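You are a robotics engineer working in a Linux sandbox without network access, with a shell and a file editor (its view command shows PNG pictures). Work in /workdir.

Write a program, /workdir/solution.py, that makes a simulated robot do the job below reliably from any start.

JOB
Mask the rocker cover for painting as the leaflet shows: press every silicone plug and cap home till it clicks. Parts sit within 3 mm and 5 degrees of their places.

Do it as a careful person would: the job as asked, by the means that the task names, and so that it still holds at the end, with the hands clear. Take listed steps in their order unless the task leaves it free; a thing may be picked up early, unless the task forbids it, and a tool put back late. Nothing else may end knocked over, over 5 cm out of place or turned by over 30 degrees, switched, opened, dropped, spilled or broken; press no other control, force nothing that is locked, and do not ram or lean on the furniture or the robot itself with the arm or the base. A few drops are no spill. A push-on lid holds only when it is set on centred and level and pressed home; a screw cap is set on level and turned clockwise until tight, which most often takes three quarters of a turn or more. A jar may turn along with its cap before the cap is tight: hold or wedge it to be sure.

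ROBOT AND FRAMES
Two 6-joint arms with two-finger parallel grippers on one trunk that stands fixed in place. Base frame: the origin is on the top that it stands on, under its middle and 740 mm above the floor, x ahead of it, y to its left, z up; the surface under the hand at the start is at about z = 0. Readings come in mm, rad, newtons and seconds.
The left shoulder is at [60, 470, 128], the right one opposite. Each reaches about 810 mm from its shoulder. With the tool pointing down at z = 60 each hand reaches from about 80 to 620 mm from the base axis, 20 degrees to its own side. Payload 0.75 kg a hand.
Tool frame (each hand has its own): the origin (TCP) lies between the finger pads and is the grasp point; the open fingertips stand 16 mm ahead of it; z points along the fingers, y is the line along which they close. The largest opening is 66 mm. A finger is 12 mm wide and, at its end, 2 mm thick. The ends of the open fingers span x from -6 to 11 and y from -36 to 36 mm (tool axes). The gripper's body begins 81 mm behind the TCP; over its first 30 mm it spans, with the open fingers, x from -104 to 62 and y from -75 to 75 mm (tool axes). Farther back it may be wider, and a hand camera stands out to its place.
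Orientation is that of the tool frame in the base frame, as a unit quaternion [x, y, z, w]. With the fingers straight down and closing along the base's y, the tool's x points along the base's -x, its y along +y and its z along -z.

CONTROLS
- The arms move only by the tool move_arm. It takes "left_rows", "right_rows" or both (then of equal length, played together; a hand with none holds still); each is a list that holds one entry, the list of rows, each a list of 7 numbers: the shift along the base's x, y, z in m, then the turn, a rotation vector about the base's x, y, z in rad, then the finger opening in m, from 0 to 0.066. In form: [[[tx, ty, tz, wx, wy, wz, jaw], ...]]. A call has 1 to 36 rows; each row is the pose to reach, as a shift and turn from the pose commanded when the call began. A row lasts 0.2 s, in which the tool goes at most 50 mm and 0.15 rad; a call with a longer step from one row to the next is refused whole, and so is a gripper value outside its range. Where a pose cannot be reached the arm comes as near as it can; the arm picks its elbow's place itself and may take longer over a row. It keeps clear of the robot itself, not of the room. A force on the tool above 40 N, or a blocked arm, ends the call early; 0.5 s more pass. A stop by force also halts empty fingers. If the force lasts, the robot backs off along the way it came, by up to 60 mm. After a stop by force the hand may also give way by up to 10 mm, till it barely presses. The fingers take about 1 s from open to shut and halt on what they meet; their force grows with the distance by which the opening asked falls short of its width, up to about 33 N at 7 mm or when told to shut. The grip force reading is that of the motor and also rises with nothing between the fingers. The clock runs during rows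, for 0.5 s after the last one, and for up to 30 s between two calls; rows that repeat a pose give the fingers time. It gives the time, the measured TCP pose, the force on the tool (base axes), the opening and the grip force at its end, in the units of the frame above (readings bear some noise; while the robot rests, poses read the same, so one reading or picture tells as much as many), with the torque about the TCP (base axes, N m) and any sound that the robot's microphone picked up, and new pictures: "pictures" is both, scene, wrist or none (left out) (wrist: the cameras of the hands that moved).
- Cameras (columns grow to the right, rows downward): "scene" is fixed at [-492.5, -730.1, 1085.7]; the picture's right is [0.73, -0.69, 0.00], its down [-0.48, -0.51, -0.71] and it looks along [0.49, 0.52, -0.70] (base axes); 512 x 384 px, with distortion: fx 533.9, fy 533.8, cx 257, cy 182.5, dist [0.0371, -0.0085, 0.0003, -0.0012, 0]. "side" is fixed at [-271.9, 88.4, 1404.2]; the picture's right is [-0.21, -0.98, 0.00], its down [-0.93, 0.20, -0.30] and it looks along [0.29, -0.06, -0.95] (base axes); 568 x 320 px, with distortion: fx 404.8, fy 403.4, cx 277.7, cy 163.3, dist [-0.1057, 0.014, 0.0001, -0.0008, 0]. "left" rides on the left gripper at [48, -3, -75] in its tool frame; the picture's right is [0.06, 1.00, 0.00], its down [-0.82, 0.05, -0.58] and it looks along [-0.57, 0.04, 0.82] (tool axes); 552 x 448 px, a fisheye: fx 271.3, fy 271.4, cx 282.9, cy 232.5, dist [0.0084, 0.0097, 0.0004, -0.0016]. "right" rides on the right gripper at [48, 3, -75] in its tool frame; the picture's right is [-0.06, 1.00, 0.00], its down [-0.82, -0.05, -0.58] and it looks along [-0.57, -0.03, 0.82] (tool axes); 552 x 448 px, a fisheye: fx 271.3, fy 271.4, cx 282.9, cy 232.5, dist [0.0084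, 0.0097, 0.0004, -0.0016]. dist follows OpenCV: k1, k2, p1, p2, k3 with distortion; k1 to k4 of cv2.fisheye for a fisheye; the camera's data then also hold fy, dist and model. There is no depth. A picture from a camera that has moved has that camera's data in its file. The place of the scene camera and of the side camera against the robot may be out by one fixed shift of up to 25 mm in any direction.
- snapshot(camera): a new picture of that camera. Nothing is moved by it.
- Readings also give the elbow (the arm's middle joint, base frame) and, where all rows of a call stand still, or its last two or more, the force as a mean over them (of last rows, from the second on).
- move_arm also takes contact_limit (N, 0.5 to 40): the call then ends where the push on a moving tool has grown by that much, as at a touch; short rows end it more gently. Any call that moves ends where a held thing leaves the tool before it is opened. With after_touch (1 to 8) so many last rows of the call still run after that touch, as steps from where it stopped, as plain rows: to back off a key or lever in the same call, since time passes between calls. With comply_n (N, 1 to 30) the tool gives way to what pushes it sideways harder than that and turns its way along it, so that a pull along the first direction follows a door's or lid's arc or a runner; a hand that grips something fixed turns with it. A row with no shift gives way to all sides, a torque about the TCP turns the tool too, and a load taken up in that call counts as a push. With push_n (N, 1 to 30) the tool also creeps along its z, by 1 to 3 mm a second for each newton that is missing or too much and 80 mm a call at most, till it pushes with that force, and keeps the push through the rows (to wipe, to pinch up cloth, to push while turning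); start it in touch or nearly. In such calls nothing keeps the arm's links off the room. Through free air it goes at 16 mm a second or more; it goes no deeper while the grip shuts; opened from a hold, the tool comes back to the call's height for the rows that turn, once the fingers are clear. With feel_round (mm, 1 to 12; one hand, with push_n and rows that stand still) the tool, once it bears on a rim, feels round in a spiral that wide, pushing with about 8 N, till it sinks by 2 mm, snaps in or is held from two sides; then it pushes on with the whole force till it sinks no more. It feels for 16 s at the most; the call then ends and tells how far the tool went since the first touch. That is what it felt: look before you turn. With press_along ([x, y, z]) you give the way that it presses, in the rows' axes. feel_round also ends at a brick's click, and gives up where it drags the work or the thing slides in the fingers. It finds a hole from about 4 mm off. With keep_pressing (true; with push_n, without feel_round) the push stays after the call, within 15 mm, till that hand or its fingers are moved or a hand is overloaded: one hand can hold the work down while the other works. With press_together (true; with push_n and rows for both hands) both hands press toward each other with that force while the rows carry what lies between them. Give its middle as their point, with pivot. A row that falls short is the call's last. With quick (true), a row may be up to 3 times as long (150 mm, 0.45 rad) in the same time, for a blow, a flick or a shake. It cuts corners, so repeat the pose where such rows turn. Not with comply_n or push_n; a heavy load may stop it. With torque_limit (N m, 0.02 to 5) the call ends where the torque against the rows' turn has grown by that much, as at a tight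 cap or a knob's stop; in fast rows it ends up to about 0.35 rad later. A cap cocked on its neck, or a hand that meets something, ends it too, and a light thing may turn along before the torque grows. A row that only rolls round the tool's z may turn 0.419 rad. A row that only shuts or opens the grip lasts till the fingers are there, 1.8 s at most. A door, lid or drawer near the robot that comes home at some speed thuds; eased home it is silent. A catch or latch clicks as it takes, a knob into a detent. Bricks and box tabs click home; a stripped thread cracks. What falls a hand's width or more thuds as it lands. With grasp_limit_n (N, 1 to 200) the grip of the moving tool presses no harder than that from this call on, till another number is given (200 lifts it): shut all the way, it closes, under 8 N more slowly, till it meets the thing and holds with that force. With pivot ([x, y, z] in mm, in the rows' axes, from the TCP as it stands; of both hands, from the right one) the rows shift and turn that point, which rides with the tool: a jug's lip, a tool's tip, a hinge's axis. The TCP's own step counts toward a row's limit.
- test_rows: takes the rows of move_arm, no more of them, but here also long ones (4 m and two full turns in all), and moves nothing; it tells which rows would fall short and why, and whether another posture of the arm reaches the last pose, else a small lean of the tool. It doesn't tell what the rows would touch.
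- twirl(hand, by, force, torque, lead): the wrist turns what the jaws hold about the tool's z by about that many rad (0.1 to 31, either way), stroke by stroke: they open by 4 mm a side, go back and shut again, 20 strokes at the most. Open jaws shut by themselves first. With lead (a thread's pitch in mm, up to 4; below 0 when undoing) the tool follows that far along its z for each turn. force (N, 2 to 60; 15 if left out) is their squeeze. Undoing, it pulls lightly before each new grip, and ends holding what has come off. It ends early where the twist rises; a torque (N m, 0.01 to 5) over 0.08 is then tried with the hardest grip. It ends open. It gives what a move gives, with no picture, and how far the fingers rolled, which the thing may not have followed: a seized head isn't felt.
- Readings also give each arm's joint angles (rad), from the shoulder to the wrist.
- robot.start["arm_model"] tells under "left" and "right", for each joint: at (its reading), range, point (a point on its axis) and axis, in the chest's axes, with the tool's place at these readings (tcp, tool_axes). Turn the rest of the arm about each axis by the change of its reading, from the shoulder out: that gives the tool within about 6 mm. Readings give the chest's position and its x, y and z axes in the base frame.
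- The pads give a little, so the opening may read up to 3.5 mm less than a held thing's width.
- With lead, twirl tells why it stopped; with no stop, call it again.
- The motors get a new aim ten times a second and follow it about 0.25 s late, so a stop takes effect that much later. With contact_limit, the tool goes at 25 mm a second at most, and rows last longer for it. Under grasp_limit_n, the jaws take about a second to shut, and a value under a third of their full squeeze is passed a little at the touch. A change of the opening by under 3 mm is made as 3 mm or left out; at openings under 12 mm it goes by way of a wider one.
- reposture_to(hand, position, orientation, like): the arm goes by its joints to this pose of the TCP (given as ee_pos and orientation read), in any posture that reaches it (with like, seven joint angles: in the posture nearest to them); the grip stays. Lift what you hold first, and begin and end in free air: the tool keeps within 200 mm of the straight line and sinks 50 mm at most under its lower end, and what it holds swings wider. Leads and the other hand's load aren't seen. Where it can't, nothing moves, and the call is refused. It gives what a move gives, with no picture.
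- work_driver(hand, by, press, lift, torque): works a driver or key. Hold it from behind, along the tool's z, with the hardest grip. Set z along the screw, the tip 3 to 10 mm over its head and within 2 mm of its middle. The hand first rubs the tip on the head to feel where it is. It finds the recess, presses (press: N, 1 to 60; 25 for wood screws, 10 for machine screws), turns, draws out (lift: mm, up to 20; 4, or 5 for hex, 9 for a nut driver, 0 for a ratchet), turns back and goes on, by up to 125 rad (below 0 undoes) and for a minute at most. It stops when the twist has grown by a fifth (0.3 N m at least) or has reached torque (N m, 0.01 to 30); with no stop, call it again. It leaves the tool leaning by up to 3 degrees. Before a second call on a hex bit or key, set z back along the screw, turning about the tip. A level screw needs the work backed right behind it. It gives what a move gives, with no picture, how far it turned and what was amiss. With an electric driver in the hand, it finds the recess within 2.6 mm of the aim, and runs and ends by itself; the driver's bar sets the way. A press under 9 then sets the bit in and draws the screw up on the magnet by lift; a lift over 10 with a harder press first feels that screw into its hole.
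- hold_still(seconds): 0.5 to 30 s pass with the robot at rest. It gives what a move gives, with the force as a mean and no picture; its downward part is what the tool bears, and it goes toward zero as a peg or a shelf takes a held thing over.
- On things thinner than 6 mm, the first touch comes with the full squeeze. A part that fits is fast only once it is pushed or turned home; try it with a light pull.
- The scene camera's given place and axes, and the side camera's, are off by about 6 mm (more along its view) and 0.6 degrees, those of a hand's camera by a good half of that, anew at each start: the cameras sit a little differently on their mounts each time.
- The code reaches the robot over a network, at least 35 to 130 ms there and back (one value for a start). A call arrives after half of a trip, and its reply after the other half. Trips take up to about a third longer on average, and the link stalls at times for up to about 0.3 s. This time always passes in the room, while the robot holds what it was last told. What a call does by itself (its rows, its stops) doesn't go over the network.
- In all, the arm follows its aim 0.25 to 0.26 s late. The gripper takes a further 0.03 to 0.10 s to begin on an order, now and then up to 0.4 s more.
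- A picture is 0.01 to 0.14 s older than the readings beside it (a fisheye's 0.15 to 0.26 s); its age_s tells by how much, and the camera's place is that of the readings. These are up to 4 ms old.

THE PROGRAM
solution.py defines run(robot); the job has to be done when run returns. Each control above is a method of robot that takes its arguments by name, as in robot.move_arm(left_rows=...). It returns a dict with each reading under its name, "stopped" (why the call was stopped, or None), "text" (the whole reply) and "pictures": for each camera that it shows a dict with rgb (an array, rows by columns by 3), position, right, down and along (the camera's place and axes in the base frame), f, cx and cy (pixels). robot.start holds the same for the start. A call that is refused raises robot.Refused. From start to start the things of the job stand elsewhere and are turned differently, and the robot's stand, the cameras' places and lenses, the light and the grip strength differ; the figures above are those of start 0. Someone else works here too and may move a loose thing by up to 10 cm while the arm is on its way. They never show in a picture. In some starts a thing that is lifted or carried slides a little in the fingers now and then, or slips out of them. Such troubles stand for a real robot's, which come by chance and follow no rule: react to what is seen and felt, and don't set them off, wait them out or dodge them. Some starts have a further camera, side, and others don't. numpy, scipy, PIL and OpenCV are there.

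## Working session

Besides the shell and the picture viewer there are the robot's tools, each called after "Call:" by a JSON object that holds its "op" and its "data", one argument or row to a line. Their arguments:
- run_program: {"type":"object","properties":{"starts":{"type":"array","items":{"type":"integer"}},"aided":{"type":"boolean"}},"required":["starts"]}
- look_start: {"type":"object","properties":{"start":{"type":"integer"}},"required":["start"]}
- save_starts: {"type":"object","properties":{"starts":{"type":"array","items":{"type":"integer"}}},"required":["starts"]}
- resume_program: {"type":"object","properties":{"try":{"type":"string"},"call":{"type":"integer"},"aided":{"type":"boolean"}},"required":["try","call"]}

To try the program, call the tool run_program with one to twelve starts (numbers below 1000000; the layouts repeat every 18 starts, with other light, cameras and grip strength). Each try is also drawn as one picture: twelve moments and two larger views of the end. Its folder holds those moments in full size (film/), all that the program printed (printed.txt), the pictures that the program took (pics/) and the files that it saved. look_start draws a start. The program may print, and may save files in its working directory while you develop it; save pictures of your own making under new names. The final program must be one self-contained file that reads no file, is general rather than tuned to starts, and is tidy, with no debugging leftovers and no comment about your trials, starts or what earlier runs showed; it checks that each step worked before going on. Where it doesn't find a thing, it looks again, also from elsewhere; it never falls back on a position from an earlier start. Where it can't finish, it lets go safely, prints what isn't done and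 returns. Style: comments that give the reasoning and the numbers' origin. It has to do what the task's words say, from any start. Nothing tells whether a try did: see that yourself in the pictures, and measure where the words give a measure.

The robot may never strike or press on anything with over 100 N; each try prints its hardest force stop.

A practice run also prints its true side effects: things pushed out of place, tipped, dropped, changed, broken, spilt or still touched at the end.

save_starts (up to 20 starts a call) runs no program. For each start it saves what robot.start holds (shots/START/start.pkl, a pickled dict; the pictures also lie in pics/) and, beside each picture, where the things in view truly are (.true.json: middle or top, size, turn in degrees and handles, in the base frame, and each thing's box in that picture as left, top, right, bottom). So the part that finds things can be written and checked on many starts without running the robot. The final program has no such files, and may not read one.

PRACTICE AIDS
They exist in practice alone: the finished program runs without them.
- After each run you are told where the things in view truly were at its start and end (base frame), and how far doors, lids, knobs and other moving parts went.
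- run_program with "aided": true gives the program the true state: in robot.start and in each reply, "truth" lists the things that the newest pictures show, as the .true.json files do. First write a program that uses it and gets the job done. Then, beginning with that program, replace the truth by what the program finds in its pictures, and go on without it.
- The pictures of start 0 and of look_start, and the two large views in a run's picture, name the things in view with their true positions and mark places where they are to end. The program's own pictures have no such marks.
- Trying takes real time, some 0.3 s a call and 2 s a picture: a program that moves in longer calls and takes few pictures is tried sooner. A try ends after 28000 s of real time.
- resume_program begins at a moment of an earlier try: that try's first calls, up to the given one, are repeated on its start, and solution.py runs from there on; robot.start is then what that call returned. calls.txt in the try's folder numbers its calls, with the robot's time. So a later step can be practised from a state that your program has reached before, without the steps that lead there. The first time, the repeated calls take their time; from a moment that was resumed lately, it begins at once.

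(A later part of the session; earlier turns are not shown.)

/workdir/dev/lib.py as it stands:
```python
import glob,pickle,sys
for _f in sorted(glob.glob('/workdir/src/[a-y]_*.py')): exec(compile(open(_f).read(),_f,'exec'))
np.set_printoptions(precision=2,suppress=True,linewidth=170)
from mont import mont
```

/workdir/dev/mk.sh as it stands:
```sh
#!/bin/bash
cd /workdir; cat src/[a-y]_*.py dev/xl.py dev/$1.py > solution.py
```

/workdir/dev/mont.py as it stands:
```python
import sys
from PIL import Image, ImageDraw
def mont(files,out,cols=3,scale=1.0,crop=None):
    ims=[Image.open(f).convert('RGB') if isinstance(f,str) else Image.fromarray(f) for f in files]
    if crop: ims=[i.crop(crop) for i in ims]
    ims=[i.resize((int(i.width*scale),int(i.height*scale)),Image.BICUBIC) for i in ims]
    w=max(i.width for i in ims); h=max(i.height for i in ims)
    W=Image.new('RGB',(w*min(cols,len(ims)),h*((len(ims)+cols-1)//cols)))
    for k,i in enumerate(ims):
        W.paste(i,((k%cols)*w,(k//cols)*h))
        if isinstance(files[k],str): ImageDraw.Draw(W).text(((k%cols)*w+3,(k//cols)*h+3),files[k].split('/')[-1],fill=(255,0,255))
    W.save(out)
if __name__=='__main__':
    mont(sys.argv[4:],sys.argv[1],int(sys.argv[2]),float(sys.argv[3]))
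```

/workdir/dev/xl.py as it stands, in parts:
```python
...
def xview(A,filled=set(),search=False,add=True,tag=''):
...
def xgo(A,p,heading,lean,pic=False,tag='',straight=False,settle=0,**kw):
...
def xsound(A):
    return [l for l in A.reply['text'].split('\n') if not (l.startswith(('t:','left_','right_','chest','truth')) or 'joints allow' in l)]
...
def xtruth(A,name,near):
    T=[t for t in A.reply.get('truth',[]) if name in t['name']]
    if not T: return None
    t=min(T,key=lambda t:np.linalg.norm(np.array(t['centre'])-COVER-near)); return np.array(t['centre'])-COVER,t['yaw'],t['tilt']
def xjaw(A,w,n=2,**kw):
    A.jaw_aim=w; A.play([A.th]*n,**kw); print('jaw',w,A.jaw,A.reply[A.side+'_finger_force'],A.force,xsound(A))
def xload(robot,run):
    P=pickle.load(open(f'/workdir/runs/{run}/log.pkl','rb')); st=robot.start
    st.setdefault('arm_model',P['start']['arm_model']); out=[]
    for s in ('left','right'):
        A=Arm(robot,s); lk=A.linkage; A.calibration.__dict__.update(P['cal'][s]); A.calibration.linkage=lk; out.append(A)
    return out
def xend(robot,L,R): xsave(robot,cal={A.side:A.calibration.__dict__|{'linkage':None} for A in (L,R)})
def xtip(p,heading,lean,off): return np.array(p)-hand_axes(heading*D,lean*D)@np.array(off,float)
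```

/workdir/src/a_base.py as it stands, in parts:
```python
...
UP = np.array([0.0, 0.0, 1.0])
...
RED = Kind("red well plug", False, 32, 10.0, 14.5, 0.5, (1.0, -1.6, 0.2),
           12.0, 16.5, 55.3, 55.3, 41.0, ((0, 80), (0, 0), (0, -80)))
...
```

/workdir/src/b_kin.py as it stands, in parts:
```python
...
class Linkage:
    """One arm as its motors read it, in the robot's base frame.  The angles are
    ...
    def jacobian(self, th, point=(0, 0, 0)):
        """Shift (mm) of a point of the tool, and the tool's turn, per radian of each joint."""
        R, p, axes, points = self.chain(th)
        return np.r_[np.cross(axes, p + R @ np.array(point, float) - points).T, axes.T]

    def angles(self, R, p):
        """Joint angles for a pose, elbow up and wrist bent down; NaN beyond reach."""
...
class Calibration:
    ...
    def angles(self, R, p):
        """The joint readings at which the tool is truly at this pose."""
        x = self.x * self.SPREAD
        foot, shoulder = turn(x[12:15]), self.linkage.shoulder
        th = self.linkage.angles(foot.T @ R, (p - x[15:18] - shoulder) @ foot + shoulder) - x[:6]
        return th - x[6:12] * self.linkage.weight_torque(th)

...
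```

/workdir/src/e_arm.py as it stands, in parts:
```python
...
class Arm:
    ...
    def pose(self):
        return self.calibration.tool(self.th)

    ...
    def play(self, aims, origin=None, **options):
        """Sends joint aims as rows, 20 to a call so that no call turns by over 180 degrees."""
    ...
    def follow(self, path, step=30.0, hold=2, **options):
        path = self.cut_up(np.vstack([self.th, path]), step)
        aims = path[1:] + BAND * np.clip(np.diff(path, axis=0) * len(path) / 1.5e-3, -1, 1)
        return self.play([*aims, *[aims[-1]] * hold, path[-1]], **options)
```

```bash
cd /workdir/dev; cat > k3.py <<'EOF'
from lib import *
rec=pickle.load(open('../runs/011_start7/rec.pkl','rb')); st=pickle.load(open('../runs/007_start7/log.pkl','rb'))['start']
lk=Linkage(st['arm_model']['right'],st['chest position'])
for rr in (rec[:17],rec[20:34]):
    E=np.array([a-t for a,t,*_ in rr]); F=np.array([np.r_[r[2],r[3]] for r in rr]); JJ=np.array([lk.jacobian(r[1]) for r in rr]); JJ[:,:3]/=1000
    print(rr[0][1]); E=E-E.mean(0); F=F-F.mean(0)
    def fit(name,M,Y):
        A=(M*E[:,None,:]).reshape(-1,6); y=-Y.ravel(); k=np.linalg.lstsq(A,y,rcond=1e-6)[0]
        print(name,k,'res',(y-A@k).reshape(len(E),-1).std(0),'of',Y.std(0))
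    fit('pinv',np.array([np.linalg.pinv(J[:3].T) for J in JJ]),F[:,:3])
    fit('3x3',np.array([np.c_[np.linalg.inv(J[:3,:3].T),np.zeros((3,3))] for J in JJ]),F[:,:3])
    fit('6x6',np.array([np.linalg.inv(J.T)[:3] for J in JJ]),F[:,:3])
    fit('6x6T',np.array([np.linalg.inv(J.T)[3:] for J in JJ]),F[:,3:])
    tau=np.einsum('nij,ni->nj',JJ,F)
    print(np.linalg.lstsq(E,-tau,rcond=None)[0].T)
EOF
python k3.py
```

```text
[0.31 0.23 2.02 0.   0.9  0.04]
pinv [111.44 195.86 428.88 141.61 190.26   0.  ] res [1.86 0.58 2.6 ] of [3.18 2.67 9.1 ]
3x3 [127.28 191.2  323.17   0.     0.     0.  ] res [2.86 1.   3.67] of [3.18 2.67 9.1 ]
6x6 [121.7  184.9  324.51 658.64  64.09   7.07] res [3.47 1.07 2.5 ] of [3.18 2.67 9.1 ]
6x6T [ 5.92 15.23 35.08 10.29 14.55  3.38] res [0.07 0.16 0.1 ] of [0.09 0.22 0.11]
[[103.22   6.68 -20.51  40.84  -2.39 -16.24]
 [-43.42 130.89 196.29  45.65 -79.77  23.93]
 [-71.03  22.21 348.18  50.68  41.48  -1.87]
 [ 30.78   8.31 -23.76  40.9   -0.01   3.51]
 [-17.17 -33.7  117.27   4.94  75.61 -12.22]
 [-11.66   2.46  -5.09  14.16  -0.97   8.33]]
[ 0.22  0.15  2.37 -2.77  0.09  2.79]
pinv [129.18 120.14 343.32 171.75 364.68  -0.  ] res [1.   1.34 1.73] of [4.13 2.28 4.53]
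3x3 [112.4  114.3  342.35   0.     0.     0.  ] res [1.63 1.4  1.81] of [4.13 2.28 4.53]
6x6 [ 83.48 100.19 278.98   2.56  39.26  -4.19] res [1.72 1.29 2.19] of [4.13 2.28 4.53]
6x6T [-3.12 47.76 -6.72 -0.2  24.24  0.2 ] res [0.03 0.21 0.07] of [0.04 0.27 0.07]
[[ 140.14   30.74    8.28  -33.32   34.14  -27.38]
 [  14.17  143.53   -0.98  -24.89   29.51  -32.42]
 [  -6.97   15.89  307.09  -13.01 -111.5   -26.53]
 [  -8.81   -1.25    4.13   11.36   -6.85   11.46]
 [ -32.78  -15.37 -107.5    25.24   51.13   27.96]
 [  -3.14   -0.32   -0.11   10.41   -4.22   10.94]]
```

```bash
cd /workdir; cat >> dev/xl.py <<'EOF'
XK=np.array([115,170,350,25,57,10.])
PAD=np.array([2,0,13.])
def xpick(A,name,c,heading,lean,up,back,opening):
    c=np.array(c,float)-COVER; g=c+back*np.array(up); A.jaw_aim=opening
    xgo(A,xtip(g+[0,0,70],heading,lean,PAD),heading,lean,settle=1,tag='above')
    xgo(A,xtip(g+[0,0,25],heading,lean,PAD),heading,lean,pic=True,settle=1,straight=True,tag='near',step=10); xview(A,add=False,tag='near')
    xgo(A,xtip(g,heading,lean,PAD),heading,lean,settle=1,straight=True,tag='at',step=5)
    xjaw(A,0,6,pictures='wrist'); xview(A,add=False,tag='shut'); print(xtruth(A,name,c))
    xgo(A,xtip(g+[0,0,110],heading,lean,PAD),heading,lean,pic=True,straight=True,tag='lift',step=15); xview(A,add=False,tag='lift')
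    t=xtruth(A,name,c+[0,0,110]); R,p=A.pose(); print(t,'in hand',(t[0]-p)@R)
    return (t[0]-p)@R
def xinsert(A,name,held,xy,heading,lean,z0,z1,forces,filled=set()):
    s=np.r_[xy,0.]
    xgo(A,xtip(s+[0,0,z0+40],heading,lean,held),heading,lean,pic=True,settle=1,tag='over'); xview(A,filled,tag='over'); print(xtruth(A,name,s+[0,0,z0+40]))
    xgo(A,xtip(s+[0,0,z0],heading,lean,held),heading,lean,pic=True,settle=2,straight=True,tag='over',step=8); xview(A,filled,add=False,tag='over'); print(xtruth(A,name,s+[0,0,z0]))
    xgo(A,xtip(s+[0,0,z1],heading,lean,held),heading,lean,pic=True,straight=True,tag='in',step=2); xview(A,filled,add=False,tag='in'); print(xtruth(A,name,s+[0,0,z1]))
    aim=th0=A.th.copy(); J=A.linkage.jacobian(A.th,held)
    for f in forces:
        a=th0+J[:3].T@[0,0,-f]/1000/XK
        A.play([aim+(a-aim)*k/3 for k in range(1,4)]+[a]*3,origin=aim,pictures='wrist'); aim=a; R,p=A.pose()
        print('press',f,A.reply.get(A.side+'_mean force'),p+R@held,xtruth(A,name,s+[0,0,z1]),xtruth(A,'rocker',s)[0],A.jaw,xsound(A))
        if 'snap' in A.reply['text'] or A.reply['stopped']: break
    if not A.reply['stopped']: A.play([(aim+A.th)/2,A.th,A.th],origin=aim)
    xjaw(A,min(66,A.jaw+16),4,pictures='wrist'); print(xtruth(A,name,s+[0,0,z1]))
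    R,p=A.pose(); xgo(A,p+[0,0,60],heading,lean,straight=True,pic=True,tag='up',step=15); xview(A,filled,add=False,tag='done'); print(xtruth(A,name,s+[0,0,z1]))
def xup(yaw,tilt): return np.array([np.sin(yaw*D)*np.sin(tilt*D),-np.cos(yaw*D)*np.sin(tilt*D),np.cos(tilt*D)])
EOF
cat > dev/e9.py <<'EOF'
COVER=np.array([270.,40,0])
def run(robot):
    L,R=xload(robot,'007_start7')
    try:
        F=(4,8,12,16,20,24,28,32)
        h=xpick(L,'red',[279,358,28],-30,0,UP,9,50)
        xinsert(L,'red',h,(0,80),-60,0,76,60,F)
        h=xpick(L,'red',[386,259,12],-6,-35,xup(84,82),8,50)
        xinsert(L,'red',h,(0,0),-85,47,76,60,F,{(RED,(0,80))})
        h=xpick(L,'blue',[291,321,18],-63,-35,xup(27,82),8,32)
        xinsert(L,'blue',h,(-48,-40),-95,47,74,60,F,{(RED,(0,80)),(RED,(0,0))})
        xgo(L,[30,350,200],-20,0)
        h=xpick(R,'orange',[288,-144,13],50,0,UP,6,36)
        xinsert(R,'orange',h,(48,-85),55,0,84,63,F,{(RED,(0,80)),(RED,(0,0))})
    finally:
        xend(robot,L,R)
EOF
dev/mk.sh e9
```

```text
(no output)
```

Call:
{"op": "resume_program", "data": {
  "try": "007_start7",
  "call": 18,
  "aided": true
}}

```text
start 7: the program ran to its end; ended at 249 s after 95 calls; force stops 3, the hardest at 54 N; side effects: none; picture: runs/012_start7/film.png
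truly, at the start (base frame, mm): yellow filler plug middle [162.0, 376.0, 16.0], turned -83.0 degrees; red well plug middle [386.0, 259.0, 12.0], turned 84.0 degrees; red well plug middle [279.0, 358.0, 28.0], turned -90.0 degrees; red well plug middle [269.0, 228.0, 14.0], turned 121.0 degrees; blue thread plug middle [336.0, 222.0, 6.0], turned 118.0 degrees; blue thread plug middle [240.0, 401.0, 14.0], turned 70.0 degrees; blue thread plug middle [291.0, 321.0, 18.0], turned 27.0 degrees; blue thread plug middle [181.0, 214.0, 6.0], turned 69.0 degrees; orange stub cap middle [288.0, -144.0, 13.0], turned 94.0 degrees; orange stub cap middle [232.0, -176.0, 21.0], turned -95.0 degrees; green stud cap middle [264.0, -281.0, 18.0], turned 12.0 degrees; green stud cap middle [233.0, -218.0, 18.0], turned -124.0 degrees; green stud cap middle [184.0, -274.0, 18.0], turned 90.0 degrees; green stud cap middle [363.0, -313.0, 6.0], turned 115.0 degrees; masking leaflet middle [530.0, -24.0, 133.0], turned -88.0 degrees; rocker cover middle [270.0, 40.0, 34.0], turned -90.0 degrees
truly, at the end (base frame, mm): yellow filler plug middle [162.0, 377.0, 16.0], turned -83.0 degrees; red well plug middle [254.0, 84.0, 60.0], turned -14.0 degrees; red well plug middle [231.0, 161.0, 60.0], turned -103.0 degrees; red well plug middle [286.0, 368.0, 28.0], turned 106.0 degrees; blue thread plug middle [360.0, 358.0, 6.0], turned -111.0 degrees; blue thread plug middle [237.0, 520.0, 15.0], turned 66.0 degrees; blue thread plug middle [299.0, 438.0, 18.0], turned 29.0 degrees; blue thread plug middle [187.0, 328.0, 6.0], turned 71.0 degrees; orange stub cap middle [317.0, -48.0, 57.0], turned 92.0 degrees; orange stub cap middle [232.0, -176.0, 21.0], turned -95.0 degrees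; green stud cap middle [264.0, -281.0, 18.0], turned 12.0 degrees; green stud cap middle [233.0, -218.0, 18.0], turned -124.0 degrees; green stud cap middle [184.0, -274.0, 18.0], turned 90.0 degrees; green stud cap middle [363.0, -313.0, 6.0], turned 115.0 degrees; rocker cover middle [254.0, 84.0, 34.0], turned -73.0 degrees; plug board middle [281.0, 441.0, 10.0], turned -84.0 degrees
 -1.2   0.16] [ 0.2  -0.03  0.06] dth [ 0.94 -9.48 15.58  1.36 -9.28 -0.42] F [-2.2 -5.3 -2.3] w 10.4 None ['stops so far: 3, the hardest at 54 N']
over right t 224.3 to [ 49.2  -82.28 102.16] err [0.88 0.17 0.39] [-0.31  0.14 -0.03] dth [ -1.06   6.52 -12.42  -0.64  11.72  -0.42] F [ 2.3  1.4 -0.6] w 10.4 None ['stops so far: 3, the hardest at 54 N']
over right t 225.7 to [ 49.2  -82.28 102.16] err [-0.55 -0.26 -5.79] [-0.16  0.38 -0.08] dth [-1.06  6.52  8.58  4.36 -9.28 -0.42] F [ 2.8  5.2 -2. ] w 10.4 None ['stops so far: 3, the hardest at 54 N']
view over no cover True (19, 195)
(array([ 48., -85.,  79.]), 93.0, 0)
in right t 228.6 to [ 49.2  -82.28  81.16] err [ 0.5  -0.36  3.87] [ 0.34 -0.25 -0.02] dth [-0.97 -8.76  1.77 -0.61 -0.26 -0.46] F [-1.4 -1.4 -2.1] w 10.4 None ['stops so far: 3, the hardest at 54 N']
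view in no cover True (17, 187)
(array([ 49., -85.,  67.]), 93.0, 1)
press 4 [1.89, 2.36, 1.73] [ 48.98 -84.99  66.85] (array([ 49., -85.,  67.]), 93.0, 1) [-16.  44.  34.] 10.4 ['stops so far: 3, the hardest at 54 N']
press 8 [-2.27, -3.89, 1.28] [ 48.39 -86.75  63.29] (array([ 49., -86.,  64.]), 93.0, 0) [-16.  44.  34.] 10.4 ['stops so far: 3, the hardest at 54 N']
press 12 [0.67, 0.68, 3.3] [ 47.1  -88.82  56.37] (array([ 47., -88.,  57.]), 93.0, 1) [-16.  44.  34.] 10.4 ['stops so far: 3, the hardest at 54 N']
press 16 [-5.44, -9.92, 5.36] [ 47.03 -88.94  56.46] (array([ 47., -88.,  57.]), 93.0, 1) [-16.  44.  34.] 10.4 ['stops so far: 3, the hardest at 54 N']
press 20 [-0.48, -0.41, 15.16] [ 47.03 -88.94  56.46] (array([ 47., -88.,  57.]), 93.0, 1) [-16.  44.  34.] 10.4 ['stops so far: 3, the hardest at 54 N']
press 24 [-0.07, 0.21, 19.26] [ 46.68 -88.72  56.46] (array([ 47., -88.,  57.]), 93.0, 0) [-16.  44.  34.] 10.4 ['stops so far: 3, the hardest at 54 N']
press 28 [5.46, 8.61, 29.5] [ 46.94 -88.29  55.86] (array([ 47., -88.,  57.]), 92.0, 0) [-16.  44.  34.] 10.4 ['stops so far: 3, the hardest at 54 N']
press 32 [2.81, 4.32, 29.7] [ 46.63 -88.79  55.3 ] (array([ 47., -88.,  57.]), 92.0, 0) [-16.  44.  34.] 10.4 ['stops so far: 3, the hardest at 54 N']
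jaw 26.4 26.3 0.0 [ 2.   3.2 -0.1] ['stops so far: 3, the hardest at 54 N']
(array([ 47., -88.,  57.]), 92.0, 0)
up right t 248.7 to [ 48.87 -85.85 133.89] err [ 0.29  2.12 -1.65] [-0.26  0.11  0.13] dth [  1.98  12.33 -15.12  -0.67   7.61  -0.18] F [5.2 7.4 0.5] w 26.3 None ['stops so far: 3, the hardest at 54 N']
view done no cover True (14, 183)
(array([ 47., -88.,  57.]), 92.0, 0)
```

```bash
cd /workdir; cat runs/012_start7/printed.txt | sed 's/ dth \[[^]]*\]//; s/array//g' | cut -c1-200
```

```text
above left t 59.9 to [ 10.73 317.   120.  ] err [-1.99  1.27 -0.35] [ 0.12  0.49 -0.19] F [ 0.6 -0.2 -1.8] w 50.1 None []
above left t 61.3 to [ 10.73 317.   120.  ] err [ 0.13 -0.3   0.2 ] [-0.13 -0.16 -0.11] F [ 2.3 -0.6 -1.9] w 50.1 None []
near left t 63.5 to [ 10.73 317.    75.  ] err [-2.44  0.86 -2.06] [ 0.19  0.08 -0.01] F [-0.6 -1.1 -3.8] w 50.1 None []
near left t 64.9 to [ 10.73 317.    75.  ] err [ 0.07 -0.49 -0.17] [0.08 0.28 0.17] F [ 1.2 -1.6 -2.2] w 50.1 None []
view near no cover True None
at left t 67.3 to [ 10.73 317.    50.  ] err [ 0.48 -0.27  1.49] [-0.2   0.01 -0.13] F [ 2.7 -2.9 -0.3] w 50.1 None []
at left t 68.7 to [ 10.73 317.    50.  ] err [ 0.58 -0.17  0.08] [ 0.05 -0.19 -0.04] F [-1.1 -1.6 -1.9] w 50.1 None []
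jaw 0 25.8 33.3 [-0.2 -0.9  0.4] []
view shut no cover True (18, 36)
(([  9., 319.,  28.]), -90.0, 1)
lift left t 73.8 to [ 10.73 317.   160.  ] err [ 1.17 -1.04  0.58] [-0.22 -0.35  0.06] F [-0.5  1.2 -1.7] w 25.8 None []
view lift (95, 153) [-0.08  0.24  0.01] [1.73 1.37 3.62]
(([ 11., 317., 140.]), -90.0, 1) in hand [ 1.45  0.45 20.57]
over left t 76.8 to [  0.33  78.52 136.57] err [ 0.86  2.15 -6.88] [0.85 0.23 0.11] F [-2.6  5.2 -4. ] w 25.8 None []
over left t 78.2 to [  0.33  78.52 136.57] err [-0.88 -0.29 -0.02] [-0.16  0.18  0.01] F [ 1.9 -2.3 -0.1] w 25.8 None []
view over (154, 202) [-0.02  0.03  0.01] [ 0.6  -0.12  0.45]
(([ -2.,  80., 114.]), -120.0, 1)
over left t 80.8 to [ 0.33 78.52 96.57] err [0.76 0.07 2.  ] [ 0.03 -0.19  0.04] F [ 0.  -1.  -1.6] w 25.8 None []
over left t 82.2 to [ 0.33 78.52 96.57] err [ 0.07 -0.67 -1.01] [-0.15  0.02 -0.03] F [ 2.  -4.7  1.4] w 25.8 None []
over left t 83.6 to [ 0.33 78.52 96.57] err [-0.14  0.81 -1.  ] [ 0.33 -0.03  0.1 ] F [ 2.2 -2.4 -0.3] w 25.8 None []
view over (129, 197) [ 0.07 -0.11 -0.01] [-0.07 -0.05  0.6 ]
(([-1., 81., 73.]), -120.0, 1)
in left t 86.4 to [ 0.33 78.52 80.57] err [ 0.63 -0.28  3.25] [-0.55 -0.2  -0.04] F [ 4.  -4.8  4.3] w 26.9 None []
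view in (105, 190) [ 0.1  -0.05 -0.1 ] [0.16 0.34 0.36]
(([-1., 80., 61.]), -120.0, 1)
press 4 [3.13, -5.41, 7.45] [ 0.77 79.42 64.04] (([-1., 80., 61.]), -120.0, 1) [ 0.  0. 34.] 26.9 []
press 8 [1.06, -0.16, 8.09] [ 0.35 79.33 63.24] (([-1., 80., 61.]), -120.0, 1) [ 0.  0. 34.] 26.9 []
press 12 [0.72, 1.66, 12.01] [ 0.18 79.23 63.24] (([-1., 80., 61.]), -120.0, 1) [ 0.  0. 34.] 26.9 []
press 16 [2.05, 0.18, 17.22] [ 0.18 79.24 63.24] (([-1., 80., 61.]), -120.0, 1) [ 0.  0. 34.] 26.9 []
press 20 [4.03, -2.0, 20.65] [ 1.49 79.36 62.42] (([ 0., 80., 60.]), -119.0, 1) [ 0.  0. 34.] 26.9 ['heard: snap']
jaw 42.9 42.8 0.1 [ 0.9 -1.1 -1.3] []
(([ 0., 80., 60.]), -119.0, 0)
up left t 100.6 to [  0.92  78.83 142.47] err [-0.44 -1.04 -1.98] [ 0.12  0.14 -0.14] F [ 1.6 -4.   1. ] w 42.8 None []
view done (174, 258) [-0.03 -0.06  0.03] [ 0.47 -0.15  0.05]
(([ 0., 80., 60.]), -119.0, 0)
above left t 104.4 to [132.92 217.22  92.62] err [-0.36 -0.67  0.66] [ 0.54 -0.28  0.08] F [ 4.  -2.5 -0.2] w 49.8 None []
above left t 105.8 to [132.92 217.22  92.62] err [-0.7  -0.66  0.57] [0.03 0.02 0.04] F [ 1.5 -1.1  0.9] w 49.8 None []
near left t 108.0 to [132.92 217.22  47.62] err [-1.19  2.9  -1.69] [ 0.11  0.03 -0.01] F [-1.8  1.  -1.2] w 49.8 None []
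near left t 109.4 to [132.92 217.22  47.62] err [ 0.4  -0.24  1.27] [-0.07 -0.15 -0.07] F [ 2.9 -0.5  0.6] w 49.8 None []
view near no cover True (17, 32)
at left t 111.9 to [132.92 217.22  22.62] err [-0.14 -0.93  0.15] [0.08 0.03 0.36] F [ 1.2 -0.4  0.5] w 49.8 None []
at left t 113.3 to [132.92 217.22  22.62] err [-0.03  0.1  -0.56] [-0.04 -0.05 -0.27] F [ 3.1 -1.3 -0.7] w 49.8 None []
jaw 0 25.5 33.4 [ 2.8 -0.8  0.5] []
view shut no cover True None
(([116., 219.,  12.]), 82.0, 82)
lift left t 118.3 to [132.92 217.22 132.62] err [ 2.08 -2.85 -2.67] [-0.06  0.35 -0.07] F [ 0.9 -0.3 -1.6] w 25.5 None []
view lift (176, 264) [ 0.13 -0.05 -0.18] [0.72 1.3  0.79]
(([118., 216., 120.]), 83.0, 82) in hand [ 8.18 -0.16 17.99]
over left t 124.3 to [ -0.5    7.57 134.25] err [1.23 1.24 3.98] [-0.65  0.61 -0.7 ] F [ 3.1 -3.3 -0.4] w 25.5 None []
over left t 125.7 to [ -0.5    7.57 134.25] err [-0.8   2.32 -2.52] [0.34 0.24 0.01] F [-3.6  4.  -1.8] w 25.5 None []
view over no cover True (112, 238)
(([ -2.,   2., 114.]), -29.0, 5)
over left t 128.0 to [-0.5   7.57 94.25] err [-1.38 -1.4   0.65] [-0.31 -0.12 -0.17] F [ 3.1 -5.  -1.8] w 26.6 None []
over left t 129.4 to [-0.5   7.57 94.25] err [ 0.95 -0.12  1.21] [-0.23 -0.01  0.02] F [ 1.8 -3.4 -1.3] w 26.6 None []
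over left t 130.8 to [-0.5   7.57 94.25] err [-1.55  1.63 -2.32] [0.69 0.21 0.22] F [ 0.2 -0.9 -0.6] w 26.6 None []
view over no cover True (65, 212)
(([-2.,  2., 74.]), -29.0, 5)
in left t 133.8 to [-0.5   7.57 78.25] err [ 1.15 -0.21  1.71] [-0.14 -0.11 -0.02] F [-2.3  4.6 -0.2] w 26.6 None []
view in no cover True (47, 177)
(([ 0.,  0., 62.]), -29.0, 4)
press 4 [-1.38, 1.64, 3.75] [ 1.55 -0.57 62.24] (([ 0., -1., 63.]), -30.0, 4) [ 0.  0. 34.] 26.6 []
press 8 [0.02, 0.81, 6.27] [ 1.58  0.11 61.66] (([ 0.,  0., 61.]), -30.0, 4) [ 0.  0. 34.] 26.6 []
press 12 [-1.88, 1.8, 11.27] [ 1.73 -0.36 61.73] (([ 0.,  0., 61.]), -30.0, 4) [ 0.  0. 34.] 26.6 []
press 16 [0.15, 0.18, 11.31] [ 0.81 -0.2  60.41] (([ 0.,  0., 60.]), -30.0, 3) [ 0.  0. 34.] 26.6 ['heard: snap']
jaw 42.6 42.6 0.1 [ 0.1  0.  -0.4] []
(([ 0., -1., 60.]), -31.0, 0)
up left t 146.1 to [  0.82   6.46 139.16] err [ 0.46 -2.01 -1.42] [0.39 0.34 0.13] F [ 2.9 -2.5 -0.1] w 42.6 None []
view done (138, 225) [-0.39 -0.25 -0.38] [ 0.11  0.4  -0.69]
(([ 0., -1., 60.]), -31.0, 0)
above left t 150.6 to [ 28.73 265.84  98.62] err [-0.69  0.67  5.86] [-0.28 -0.05 -0.75] F [ 0.1  0.3 -1.2] w 32.5 None []
above left t 152.0 to [ 28.73 265.84  98.62] err [-0.15 -0.36 -0.79] [-0.03  0.19  0.05] F [-3.8  4.2 -1.6] w 32.5 None []
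near left t 154.2 to [ 28.73 265.84  53.62] err [ 0.64  1.   11.29] [-0.82  0.13 -1.31] F [ 0.8 -1.9 21.8] w 32.8 None []
near left t 155.4 to [ 28.73 265.84  53.62] err [ 0.73  0.91 11.48] [-1.11  0.33 -1.84] F [ 1.2 -0.8  5.4] w 32.5 stopped in row 3 (left hand): the force on the tool passed its limit at 46 N (the read
view near no cover True None
at left t 157.0 to [ 28.73 265.84  28.62] err [ 1.47  0.44 35.98] [-1.57  0.67 -2.82] F [-0.4  0.   4.9] w 32.5 stopped in row 5 (left hand): the force on the tool passed its limit at 48 N (the readin
at left t 158.5 to [ 28.73 265.84  28.62] err [ 1.39  0.51 35.65] [-1.82  0.92 -3.37] F [ 1.2 -0.6  5.9] w 32.5 stopped in row 5 (left hand): the force on the tool passed its limit at 54 N (the readin
jaw 0 5.9 32.5 [-2.8 -2.6  2.4] ['stops so far: 3, the hardest at 54 N']
view shut no cover True (3, 45)
(([ 90., 318.,   6.]), -111.0, 82)
lift left t 163.4 to [ 28.73 265.84 138.62] err [ 2.96  0.04 -9.54] [0.94 0.03 0.09] F [ -2.1   2.8 -15.5] w 6.4 None ['stops so far: 3, the hardest at 54 N']
view lift no cover True None
(([ 90., 318.,   6.]), -111.0, 82) in hand [-56.3   74.78 111.82]
over left t 166.5 to [-112.02   86.24  149.08] err [ 50.38  63.2  -31.61] [36.88 12.96  0.74] F [-0.1 -0.8 -0.1] w 0.0 stopped in row 10 (left hand): the held thing left the tool; the commanded pose i
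over left t 169.1 to [-112.02   86.24  149.08] err [0.48 0.18 0.5 ] [-0.28 -0.11  0.28] F [-1.2 -0.9  0.1] w 0.0 None ['stops so far: 3, the hardest at 54 N']
view over no cover True (30, 239)
(([-83., 288.,   6.]), 71.0, 82)
over left t 171.5 to [-112.02   86.24  109.08] err [-0.72  1.5  -3.13] [0.88 0.55 0.11] F [ 1.4  0.3 -2.8] w 0.0 None ['stops so far: 3, the hardest at 54 N']
over left t 172.9 to [-112.02   86.24  109.08] err [ 0.84 -0.96  2.67] [-0.73 -0.62 -0.43] F [-3.2  2.1  0.2] w 0.0 None ['stops so far: 3, the hardest at 54 N']
over left t 174.3 to [-112.02   86.24  109.08] err [ 0.1   0.1  -3.39] [0.52 0.36 0.15] F [ 1.4  0.4 -2.8] w 0.0 None ['stops so far: 3, the hardest at 54 N']
view over no cover True (18, 208)
(([-83., 288.,   6.]), 71.0, 82)
in left t 176.8 to [-112.02   86.24   95.08] err [-0.8   0.3  -0.27] [ 0.11 -0.07  0.15] F [-0.1 -3.  -3. ] w 0.0 None ['stops so far: 3, the hardest at 54 N']
view in no cover True (17, 146)
(([-83., 288.,   6.]), 71.0, 82)
press 4 [-0.5, -0.87, 1.6] [-48.45 -38.75  58.42] (([-83., 288.,   6.]), 71.0, 82) [-16.  44.  34.] 0.0 ['stops so far: 3, the hardest at 54 N']
press 8 [0.61, -0.57, 2.29] [-49.25 -35.59  50.9 ] (([-83., 288.,   6.]), 71.0, 82) [-16.  44.  34.] 0.0 ['stops so far: 3, the hardest at 54 N']
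press 12 [1.73, -1.19, 2.71] [-50.9  -32.45  43.9 ] (([-83., 288.,   6.]), 71.0, 82) [-16.  44.  34.] 0.0 ['stops so far: 3, the hardest at 54 N']
press 16 [2.23, -0.47, 2.65] [-51.97 -28.42  33.26] (([-83., 288.,   6.]), 71.0, 82) [-16.  44.  34.] 0.0 ['stops so far: 3, the hardest at 54 N']
press 20 [1.58, -1.05, 2.67] [-54.22 -24.07  23.99] (([-83., 288.,   6.]), 71.0, 82) [-16.  44.  34.] 0.0 ['stops so far: 3, the hardest at 54 N']
press 24 [0.68, -1.24, 3.26] [-55.58 -19.84  14.7 ] (([-83., 288.,   6.]), 71.0, 82) [-16.  44.  34.] 0.0 ['stops so far: 3, the hardest at 54 N']
press 28 [-0.15, -0.89, 1.86] [-56.75 -14.84   4.93] (([-83., 288.,   6.]), 71.0, 82) [-16.  44.  34.] 0.0 ['stops so far: 3, the hardest at 54 N']
press 32 [-0.24, -1.27, 2.19] [-59.57 -11.87  -2.68] (([-83., 288.,   6.]), 71.0, 82) [-16.  44.  34.] 0.0 ['stops so far: 3, the hardest at 54 N']
jaw 16.0 16.0 0.0 [ 0.9 -2.2 -2.9] ['stops so far: 3, the hardest at 54 N']
(([-83., 288.,   6.]), 71.0, 82)
up left t 196.3 to [-124.46  105.59  115.56] err [ 0.65 -2.29  5.27] [-0.89 -0.73 -0.55] F [-1.7  3.7 -0.4] w 16.0 None ['stops so far: 3, the hardest at 54 N']
view done no cover True (21, 234)
(([-83., 288.,   6.]), 71.0, 82)
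 left t 200.8 to [ 30. 350. 200.] err [-1.5   0.26 -0.26] [0.45 0.26 0.17] F [3.  0.5 1.6] w 16.0 None ['stops so far: 3, the hardest at 54 N']
above right t 203.4 to [  19.29 -182.47  102.  ] err [ 0.3  -1.13 -6.54] [-0.3  0.5  0.2] F [ 0.8  0.9 -1.2] w 36.1 None ['stops so far: 3, the hardest at 54 N']
above right t 204.8 to [  19.29 -182.47  102.  ] err [0.58 0.4  1.77] [-0.04 -0.01  0.13] F [2.7 3.7 0.3] w 36.1 None ['stops so far: 3, the hardest at 54 N']
near right t 207.0 to [  19.29 -182.47   57.  ] err [-1.71 -1.32 -0.34] [ 0.04  0.06 -0.37] F [-0.1  1.3 -0.8] w 36.1 None ['stops so far: 3, the hardest at 54 N']
near right t 208.4 to [  19.29 -182.47   57.  ] err [-0.68 -0.77 -0.63] [-0.09 -0.03 -0.11] F [-1.2 -3.8 -1.6] w 36.1 None ['stops so far: 3, the hardest at 54 N']
view near no cover True (4, 54)
at right t 210.7 to [  19.29 -182.47   32.  ] err [-0.75 -1.14 -0.07] [-0.05  0.01  0.04] F [-1.2 -1.5 -0.3] w 36.1 None ['stops so far: 3, the hardest at 54 N']
at right t 212.1 to [  19.29 -182.47   32.  ] err [ 0.35  1.12 -0.68] [-0.15  0.08 -0.13] F [ 1.2 -1.6 -0.9] w 36.1 None ['stops so far: 3, the hardest at 54 N']
jaw 0 10.4 33.1 [1.3 2.4 0.1] ['stops so far: 3, the hardest at 54 N']
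view shut no cover True (13, 72)
(([  18., -184.,   13.]), 94.0, 0)
lift right t 217.1 to [  19.29 -182.47  142.  ] err [2.12 2.08 1.16] [-0.04 -0.09 -0.22] F [2.4 4.6 0.2] w 10.4 None ['stops so far: 3, the hardest at 54 N']
view lift no cover True (12, 111)
(([  20., -183.,  125.]), 93.0, 0) in hand [ 2.91 -0.58 18.16]
over right t 219.1 to [ 49.2  -82.28 142.16] err [-0.21 -1.   -3.34] [-0.25  0.24 -0.28] F [ -6.2 -11.4  -5.5] w 10.4 None ['stops so far: 3, the hardest at 54 N']
over right t 220.7 to [ 49.2  -82.28 142.16] err [-0.46  1.48 -0.05] [ 0.04 -0.27  0.25] F [-4.9 -7.7 -4.3] w 10.4 None ['stops so far: 3, the hardest at 54 N']
view over no cover True (12, 207)
(([ 47., -83., 124.]), 94.0, 0)
over right t 222.9 to [ 49.2  -82.28 102.16] err [-1.59 -1.2   0.16] [ 0.2  -0.03  0.06] F [-2.2 -5.3 -2.3] w 10.4 None ['stops so far: 3, the hardest at 54 N']
over right t 224.3 to [ 49.2  -82.28 102.16] err [0.88 0.17 0.39] [-0.31  0.14 -0.03] F [ 2.3  1.4 -0.6] w 10.4 None ['stops so far: 3, the hardest at 54 N']
over right t 225.7 to [ 49.2  -82.28 102.16] err [-0.55 -0.26 -5.79] [-0.16  0.38 -0.08] F [ 2.8  5.2 -2. ] w 10.4 None ['stops so far: 3, the hardest at 54 N']
view over no cover True (19, 195)
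(([ 48., -85.,  79.]), 93.0, 0)
in right t 228.6 to [ 49.2  -82.28  81.16] err [ 0.5  -0.36  3.87] [ 0.34 -0.25 -0.02] F [-1.4 -1.4 -2.1] w 10.4 None ['stops so far: 3, the hardest at 54 N']
view in no cover True (17, 187)
(([ 49., -85.,  67.]), 93.0, 1)
press 4 [1.89, 2.36, 1.73] [ 48.98 -84.99  66.85] (([ 49., -85.,  67.]), 93.0, 1) [-16.  44.  34.] 10.4 ['stops so far: 3, the hardest at 54 N']
press 8 [-2.27, -3.89, 1.28] [ 48.39 -86.75  63.29] (([ 49., -86.,  64.]), 93.0, 0) [-16.  44.  34.] 10.4 ['stops so far: 3, the hardest at 54 N']
press 12 [0.67, 0.68, 3.3] [ 47.1  -88.82  56.37] (([ 47., -88.,  57.]), 93.0, 1) [-16.  44.  34.] 10.4 ['stops so far: 3, the hardest at 54 N']
press 16 [-5.44, -9.92, 5.36] [ 47.03 -88.94  56.46] (([ 47., -88.,  57.]), 93.0, 1) [-16.  44.  34.] 10.4 ['stops so far: 3, the hardest at 54 N']
press 20 [-0.48, -0.41, 15.16] [ 47.03 -88.94  56.46] (([ 47., -88.,  57.]), 93.0, 1) [-16.  44.  34.] 10.4 ['stops so far: 3, the hardest at 54 N']
press 24 [-0.07, 0.21, 19.26] [ 46.68 -88.72  56.46] (([ 47., -88.,  57.]), 93.0, 0) [-16.  44.  34.] 10.4 ['stops so far: 3, the hardest at 54 N']
press 28 [5.46, 8.61, 29.5] [ 46.94 -88.29  55.86] (([ 47., -88.,  57.]), 92.0, 0) [-16.  44.  34.] 10.4 ['stops so far: 3, the hardest at 54 N']
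press 32 [2.81, 4.32, 29.7] [ 46.63 -88.79  55.3 ] (([ 47., -88.,  57.]), 92.0, 0) [-16.  44.  34.] 10.4 ['stops so far: 3, the hardest at 54 N']
jaw 26.4 26.3 0.0 [ 2.   3.2 -0.1] ['stops so far: 3, the hardest at 54 N']
(([ 47., -88.,  57.]), 92.0, 0)
up right t 248.7 to [ 48.87 -85.85 133.89] err [ 0.29  2.12 -1.65] [-0.26  0.11  0.13] F [5.2 7.4 0.5] w 26.3 None ['stops so far: 3, the hardest at 54 N']
view done no cover True (14, 183)
(([ 47., -88.,  57.]), 92.0, 0)
```

```bash
cd /workdir; ls runs/012_start7/pics/*.png | wc -l; ls runs/012_start7/film; python - <<'EOF'
import sys,pickle; sys.path.insert(0,'dev')
from mont import mont
L=pickle.load(open('runs/012_start7/log.pkl','rb'))['log']
print([(i,v['tag']) for i,v in enumerate(L)])
mont([L[i]['rgb'] for i in (4,6,11,14,15,16)],'v/a.png',3,0.8)
EOF
```

```text
57
00_55s.png
01_65s.png
02_77s.png
03_88s.png
04_101s.png
05_115s.png
06_139s.png
07_159s.png
08_179s.png
09_201s.png
10_224s.png
11_249s.png
[(0, 'near'), (1, 'shut'), (2, 'lift'), (3, 'over'), (4, 'over'), (5, 'in'), (6, 'done'), (7, 'near'), (8, 'shut'), (9, 'lift'), (10, 'over'), (11, 'over'), (12, 'in'), (13, 'done'), (14, 'near'), (15, 'shut'), (16, 'lift'), (17, 'over'), (18, 'over'), (19, 'in'), (20, 'done'), (21, 'near'), (22, 'shut'), (23, 'lift'), (24, 'over'), (25, 'over'), (26, 'in'), (27, 'done')]
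```

View /workdir/v/a.png

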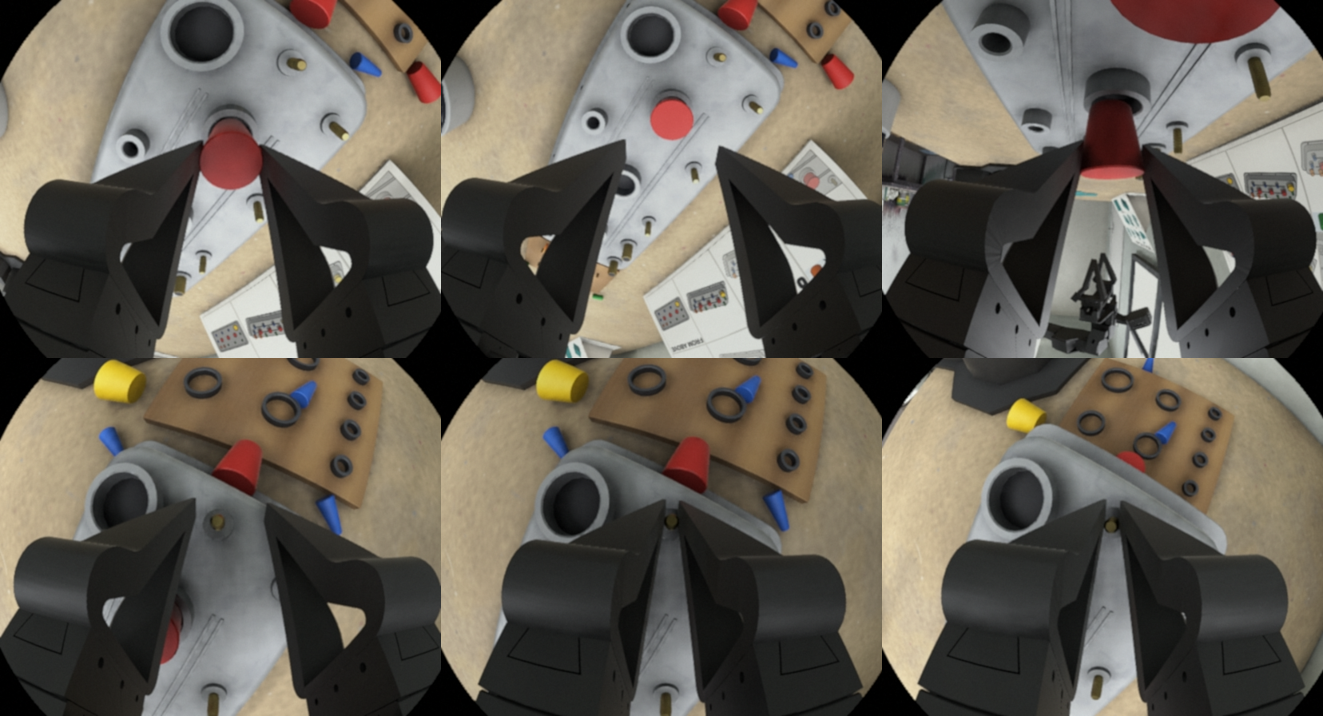

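```bash
cd /workdir; cat >> dev/xl.py <<'EOF'
def xhigh(A,p,heading,lean):
    R,q=A.pose(); t=np.linspace(0,1,5)[1:,None]; A.follow(A.calibration.angles(R,q+t*[0,0,max(1,170-q[2])]),hold=0)
    xgo(A,[p[0],p[1],170],heading,lean,tag='high')
def xtol(A,name,held,xy,heading,lean,z0,z1,offs,F=5):
    s=np.r_[xy,0.]
    xhigh(A,xtip(s,heading,lean,held),heading,lean)
    xgo(A,xtip(s+[0,0,z0+25],heading,lean,held),heading,lean,pic=True,settle=1,straight=True,tag='over'); xview(A,add=False,tag='over')
    for o in offs:
        s=np.r_[xy,0.]+np.r_[o,0]
        xgo(A,xtip(s+[0,0,z0],heading,lean,held),heading,lean,pic=True,settle=2,straight=True,tag='',step=8); t0=xtruth(A,name,s+[0,0,z0]); c0=xtruth(A,'rocker',s)[0]; xview(A,add=False,tag='tol')
        xgo(A,xtip(s+[0,0,z1],heading,lean,held),heading,lean,pic=True,straight=True,tag='',step=1.5)
        print('TOL',name,o,'before',t0[0]-c0*[1,1,0]-np.r_[xy,0],t0[2],'after',xtruth(A,name,s+[0,0,z1]),xtruth(A,'rocker',s)[0],A.force,A.jaw,xsound(A))
        if 'snap' in A.reply['text']: return
        R,p=A.pose(); xgo(A,p+[0,0,z0-z1+5],heading,lean,straight=True,step=4)
EOF
cat > dev/e10.py <<'EOF'
COVER=np.array([270.,40,0])
def run(robot):
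    L,R=xload(robot,'007_start7')
    try:
        F=(4,8,12,16,20,24,28,32)
        h=xpick(L,'blue',[291,321,18],-63,-35,xup(27,82),8,32)
        xtol(L,'blue',h,(-48,40),-80,47,73,62,[(1.5,0),(2.5,0),(3.5,0),(0,-2.5),(0,3),(-4.5,0)])
        xinsert(L,'blue',h,(-48,40),-80,47,74,61,F)
        xhigh(L,[30,350],-20,0)
        h=xpick(R,'orange',[288,-144,13],50,0,UP,6,36)
        xtol(R,'orange',h,(48,-85),55,0,84,72,[(1.5,0),(2.5,0),(3.5,0),(0,-2.5),(0,3),(-4.5,0)])
        xinsert(R,'orange',h,(48,-85),55,0,84,63,F)
        xhigh(R,[93,-353],25,-40)
        h=xpick(R,'green',[363,-313,6],25,-39,xup(115,90),5,30)
        xtol(R,'green',h,(48,-35),80,51,80,68,[(1.5,0),(2.5,0),(3.5,0),(0,-2.5),(0,3),(-4.5,0)])
        xinsert(R,'green',h,(48,-35),80,51,80,62,F)
    finally:
        xend(robot,L,R)
EOF
dev/mk.sh e10
```

```text
(no output)
```

Call:
{"op": "resume_program", "data": {
  "try": "007_start7",
  "call": 18,
  "aided": true
}}

```text
start 7: the program ran to its end; ended at 394 s after 174 calls; force stops 0; side effects: none; picture: runs/013_start7/film.png
truly, at the start (base frame, mm): yellow filler plug middle [162.0, 376.0, 16.0], turned -83.0 degrees; red well plug middle [386.0, 259.0, 12.0], turned 84.0 degrees; red well plug middle [279.0, 358.0, 28.0], turned -90.0 degrees; red well plug middle [269.0, 228.0, 14.0], turned 121.0 degrees; blue thread plug middle [336.0, 222.0, 6.0], turned 118.0 degrees; blue thread plug middle [240.0, 401.0, 14.0], turned 70.0 degrees; blue thread plug middle [291.0, 321.0, 18.0], turned 27.0 degrees; blue thread plug middle [181.0, 214.0, 6.0], turned 69.0 degrees; orange stub cap middle [288.0, -144.0, 13.0], turned 94.0 degrees; orange stub cap middle [232.0, -176.0, 21.0], turned -95.0 degrees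; green stud cap middle [264.0, -281.0, 18.0], turned 12.0 degrees; green stud cap middle [233.0, -218.0, 18.0], turned -124.0 degrees; green stud cap middle [184.0, -274.0, 18.0], turned 90.0 degrees; green stud cap middle [363.0, -313.0, 6.0], turned 115.0 degrees; masking leaflet middle [530.0, -24.0, 133.0], turned -88.0 degrees; rocker cover middle [270.0, 40.0, 34.0], turned -90.0 degrees
truly, at the end (base frame, mm): yellow filler plug middle [162.0, 376.0, 16.0], turned -83.0 degrees; red well plug middle [386.0, 259.0, 12.0], turned 84.0 degrees; red well plug middle [279.0, 358.0, 28.0], turned -90.0 degrees; red well plug middle [269.0, 227.0, 14.0], turned 121.0 degrees; blue thread plug middle [336.0, 223.0, 6.0], turned 117.0 degrees; blue thread plug middle [240.0, 401.0, 14.0], turned 70.0 degrees; blue thread plug middle [220.0, 79.0, 59.0], turned 113.0 degrees; blue thread plug middle [181.0, 214.0, 6.0], turned 69.0 degrees; orange stub cap middle [317.0, -46.0, 60.0], turned 100.0 degrees; orange stub cap middle [232.0, -176.0, 21.0], turned -95.0 degrees; green stud cap middle [264.0, -281.0, 18.0], turned 12.0 degrees; green stud cap middle [233.0, -218.0, 18.0], turned -124.0 degrees; green stud cap middle [184.0, -274.0, 18.0], turned 90.0 degrees; green stud cap middle [317.0, 4.0, 59.0], turned 103.0 degrees; rocker cover middle [269.0, 39.0, 34.0], turned -90.0 degrees; plug board middle [274.0, 320.0, 10.0], turned -90.0 degrees
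.75 -42.68  82.61] err [1.25 0.28 9.54] [ 1.09 -0.43 -0.56] dth [ -0.21 -18.47   2.96  19.24  -5.19  -9.97] F [-0.5 -1.3  4.7] w 11.2 None []
TOL green (-4.5, 0) before [-3. -1. 80.] 5 after (array([ 45., -36.,  77.]), 101.0, 4) [ 0.  0. 34.] [-0.5 -1.3  4.7] 11.2 []
 right t 370.0 to [ 43.   -42.4  109.16] err [ -0.87  -0.68 -10.05] [-0.99  0.37  0.41] dth [-0.18 17.88  1.16 -2.    2.52 -6.64] F [ 0.7 -0.2 -1.3] w 11.2 None []
over right t 371.6 to [ 46.25 -42.68 134.61] err [-2.19  1.69 -0.91] [-0.34 -0.12  0.47] dth [  5.83   3.22  -4.58 -15.26   2.3   10.55] F [ 0.   0.7 -0.7] w 11.2 None []
over right t 373.1 to [ 46.25 -42.68 134.61] err [ 1.43 -0.02  1.16] [ 0.25 -0.34 -0.34] dth [-0.17 -1.78  1.42  6.74 -8.7  -6.45] F [3.  4.4 0.4] w 11.2 None []
view over (190, 262) [-0.28  0.28 -0.56] [-0.26 -1.9  -1.28]
(array([ 49., -36., 121.]), 101.0, 5)
over right t 375.4 to [ 46.25 -42.68  94.61] err [-0.96 -3.21 -0.34] [-0.1   0.29  0.18] dth [-5.03 -6.43 10.06  1.7   8.19 -4.37] F [-4.7 -3.1  0. ] w 11.2 None []
over right t 376.8 to [ 46.25 -42.68  94.61] err [ 1.29  0.22 -1.51] [-0.21  0.23 -0.43] dth [ -0.03   4.57  -3.94 -10.3   -3.81  16.63] F [-1.  -1.7 -0.3] w 11.2 None []
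over right t 378.2 to [ 46.25 -42.68  94.61] err [0.66 1.88 0.33] [ 0.49 -0.25  0.17] dth [ -0.03   4.57  -2.94  29.7    0.19 -32.37] F [ 3.8  6.2 -0.6] w 11.2 None []
view over (127, 241) [-0.06 -0.04 -0.17] [ 0.44 -0.39  0.12]
(array([ 49., -32.,  82.]), 102.0, 4)
in right t 381.4 to [ 46.25 -42.68  76.61] err [-0.79 -0.53  3.77] [-0.06  0.19 -0.31] dth [  2.16 -10.7    0.54 -29.96  -2.45  38.77] F [-0.5  1.7 -1. ] w 11.2 None []
view in no cover True (59, 159)
(array([ 48., -35.,  66.]), 101.0, 3)
press 4 [1.97, 4.1, 2.78] [ 46.92 -35.71  65.41] (array([ 48., -35.,  66.]), 102.0, 3) [-1.  0. 34.] 11.2 []
press 8 [-0.44, 2.5, 5.16] [ 46.92 -37.03  63.45] (array([ 47., -36.,  64.]), 102.0, 1) [-1.  0. 34.] 11.2 []
press 12 [0.76, 3.62, 8.74] [ 46.9  -36.84  60.39] (array([ 47., -36.,  60.]), 102.0, 1) [-1. -1. 34.] 11.2 []
press 16 [3.0, 5.04, 13.8] [ 46.36 -37.52  58.53] (array([ 47., -36.,  59.]), 102.0, 0) [-1. -1. 34.] 11.2 ['heard: snap']
jaw 27.2 27.2 0.1 [-0.8  0.2 -0.3] []
(array([ 47., -36.,  59.]), 103.0, 0)
up right t 393.5 to [ 44.24 -44.75 133.45] err [ 0.97  1.98 -2.21] [ 0.08  0.08 -0.03] dth [  0.55   9.84  -5.5   11.83  -2.4  -10.42] F [5.8 6.3 1.5] w 27.2 None []
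view done (175, 265) [-0.12  0.12  0.29] [ 0.94  0.14 -1.05]
(array([ 47., -36.,  59.]), 103.0, 0)
```

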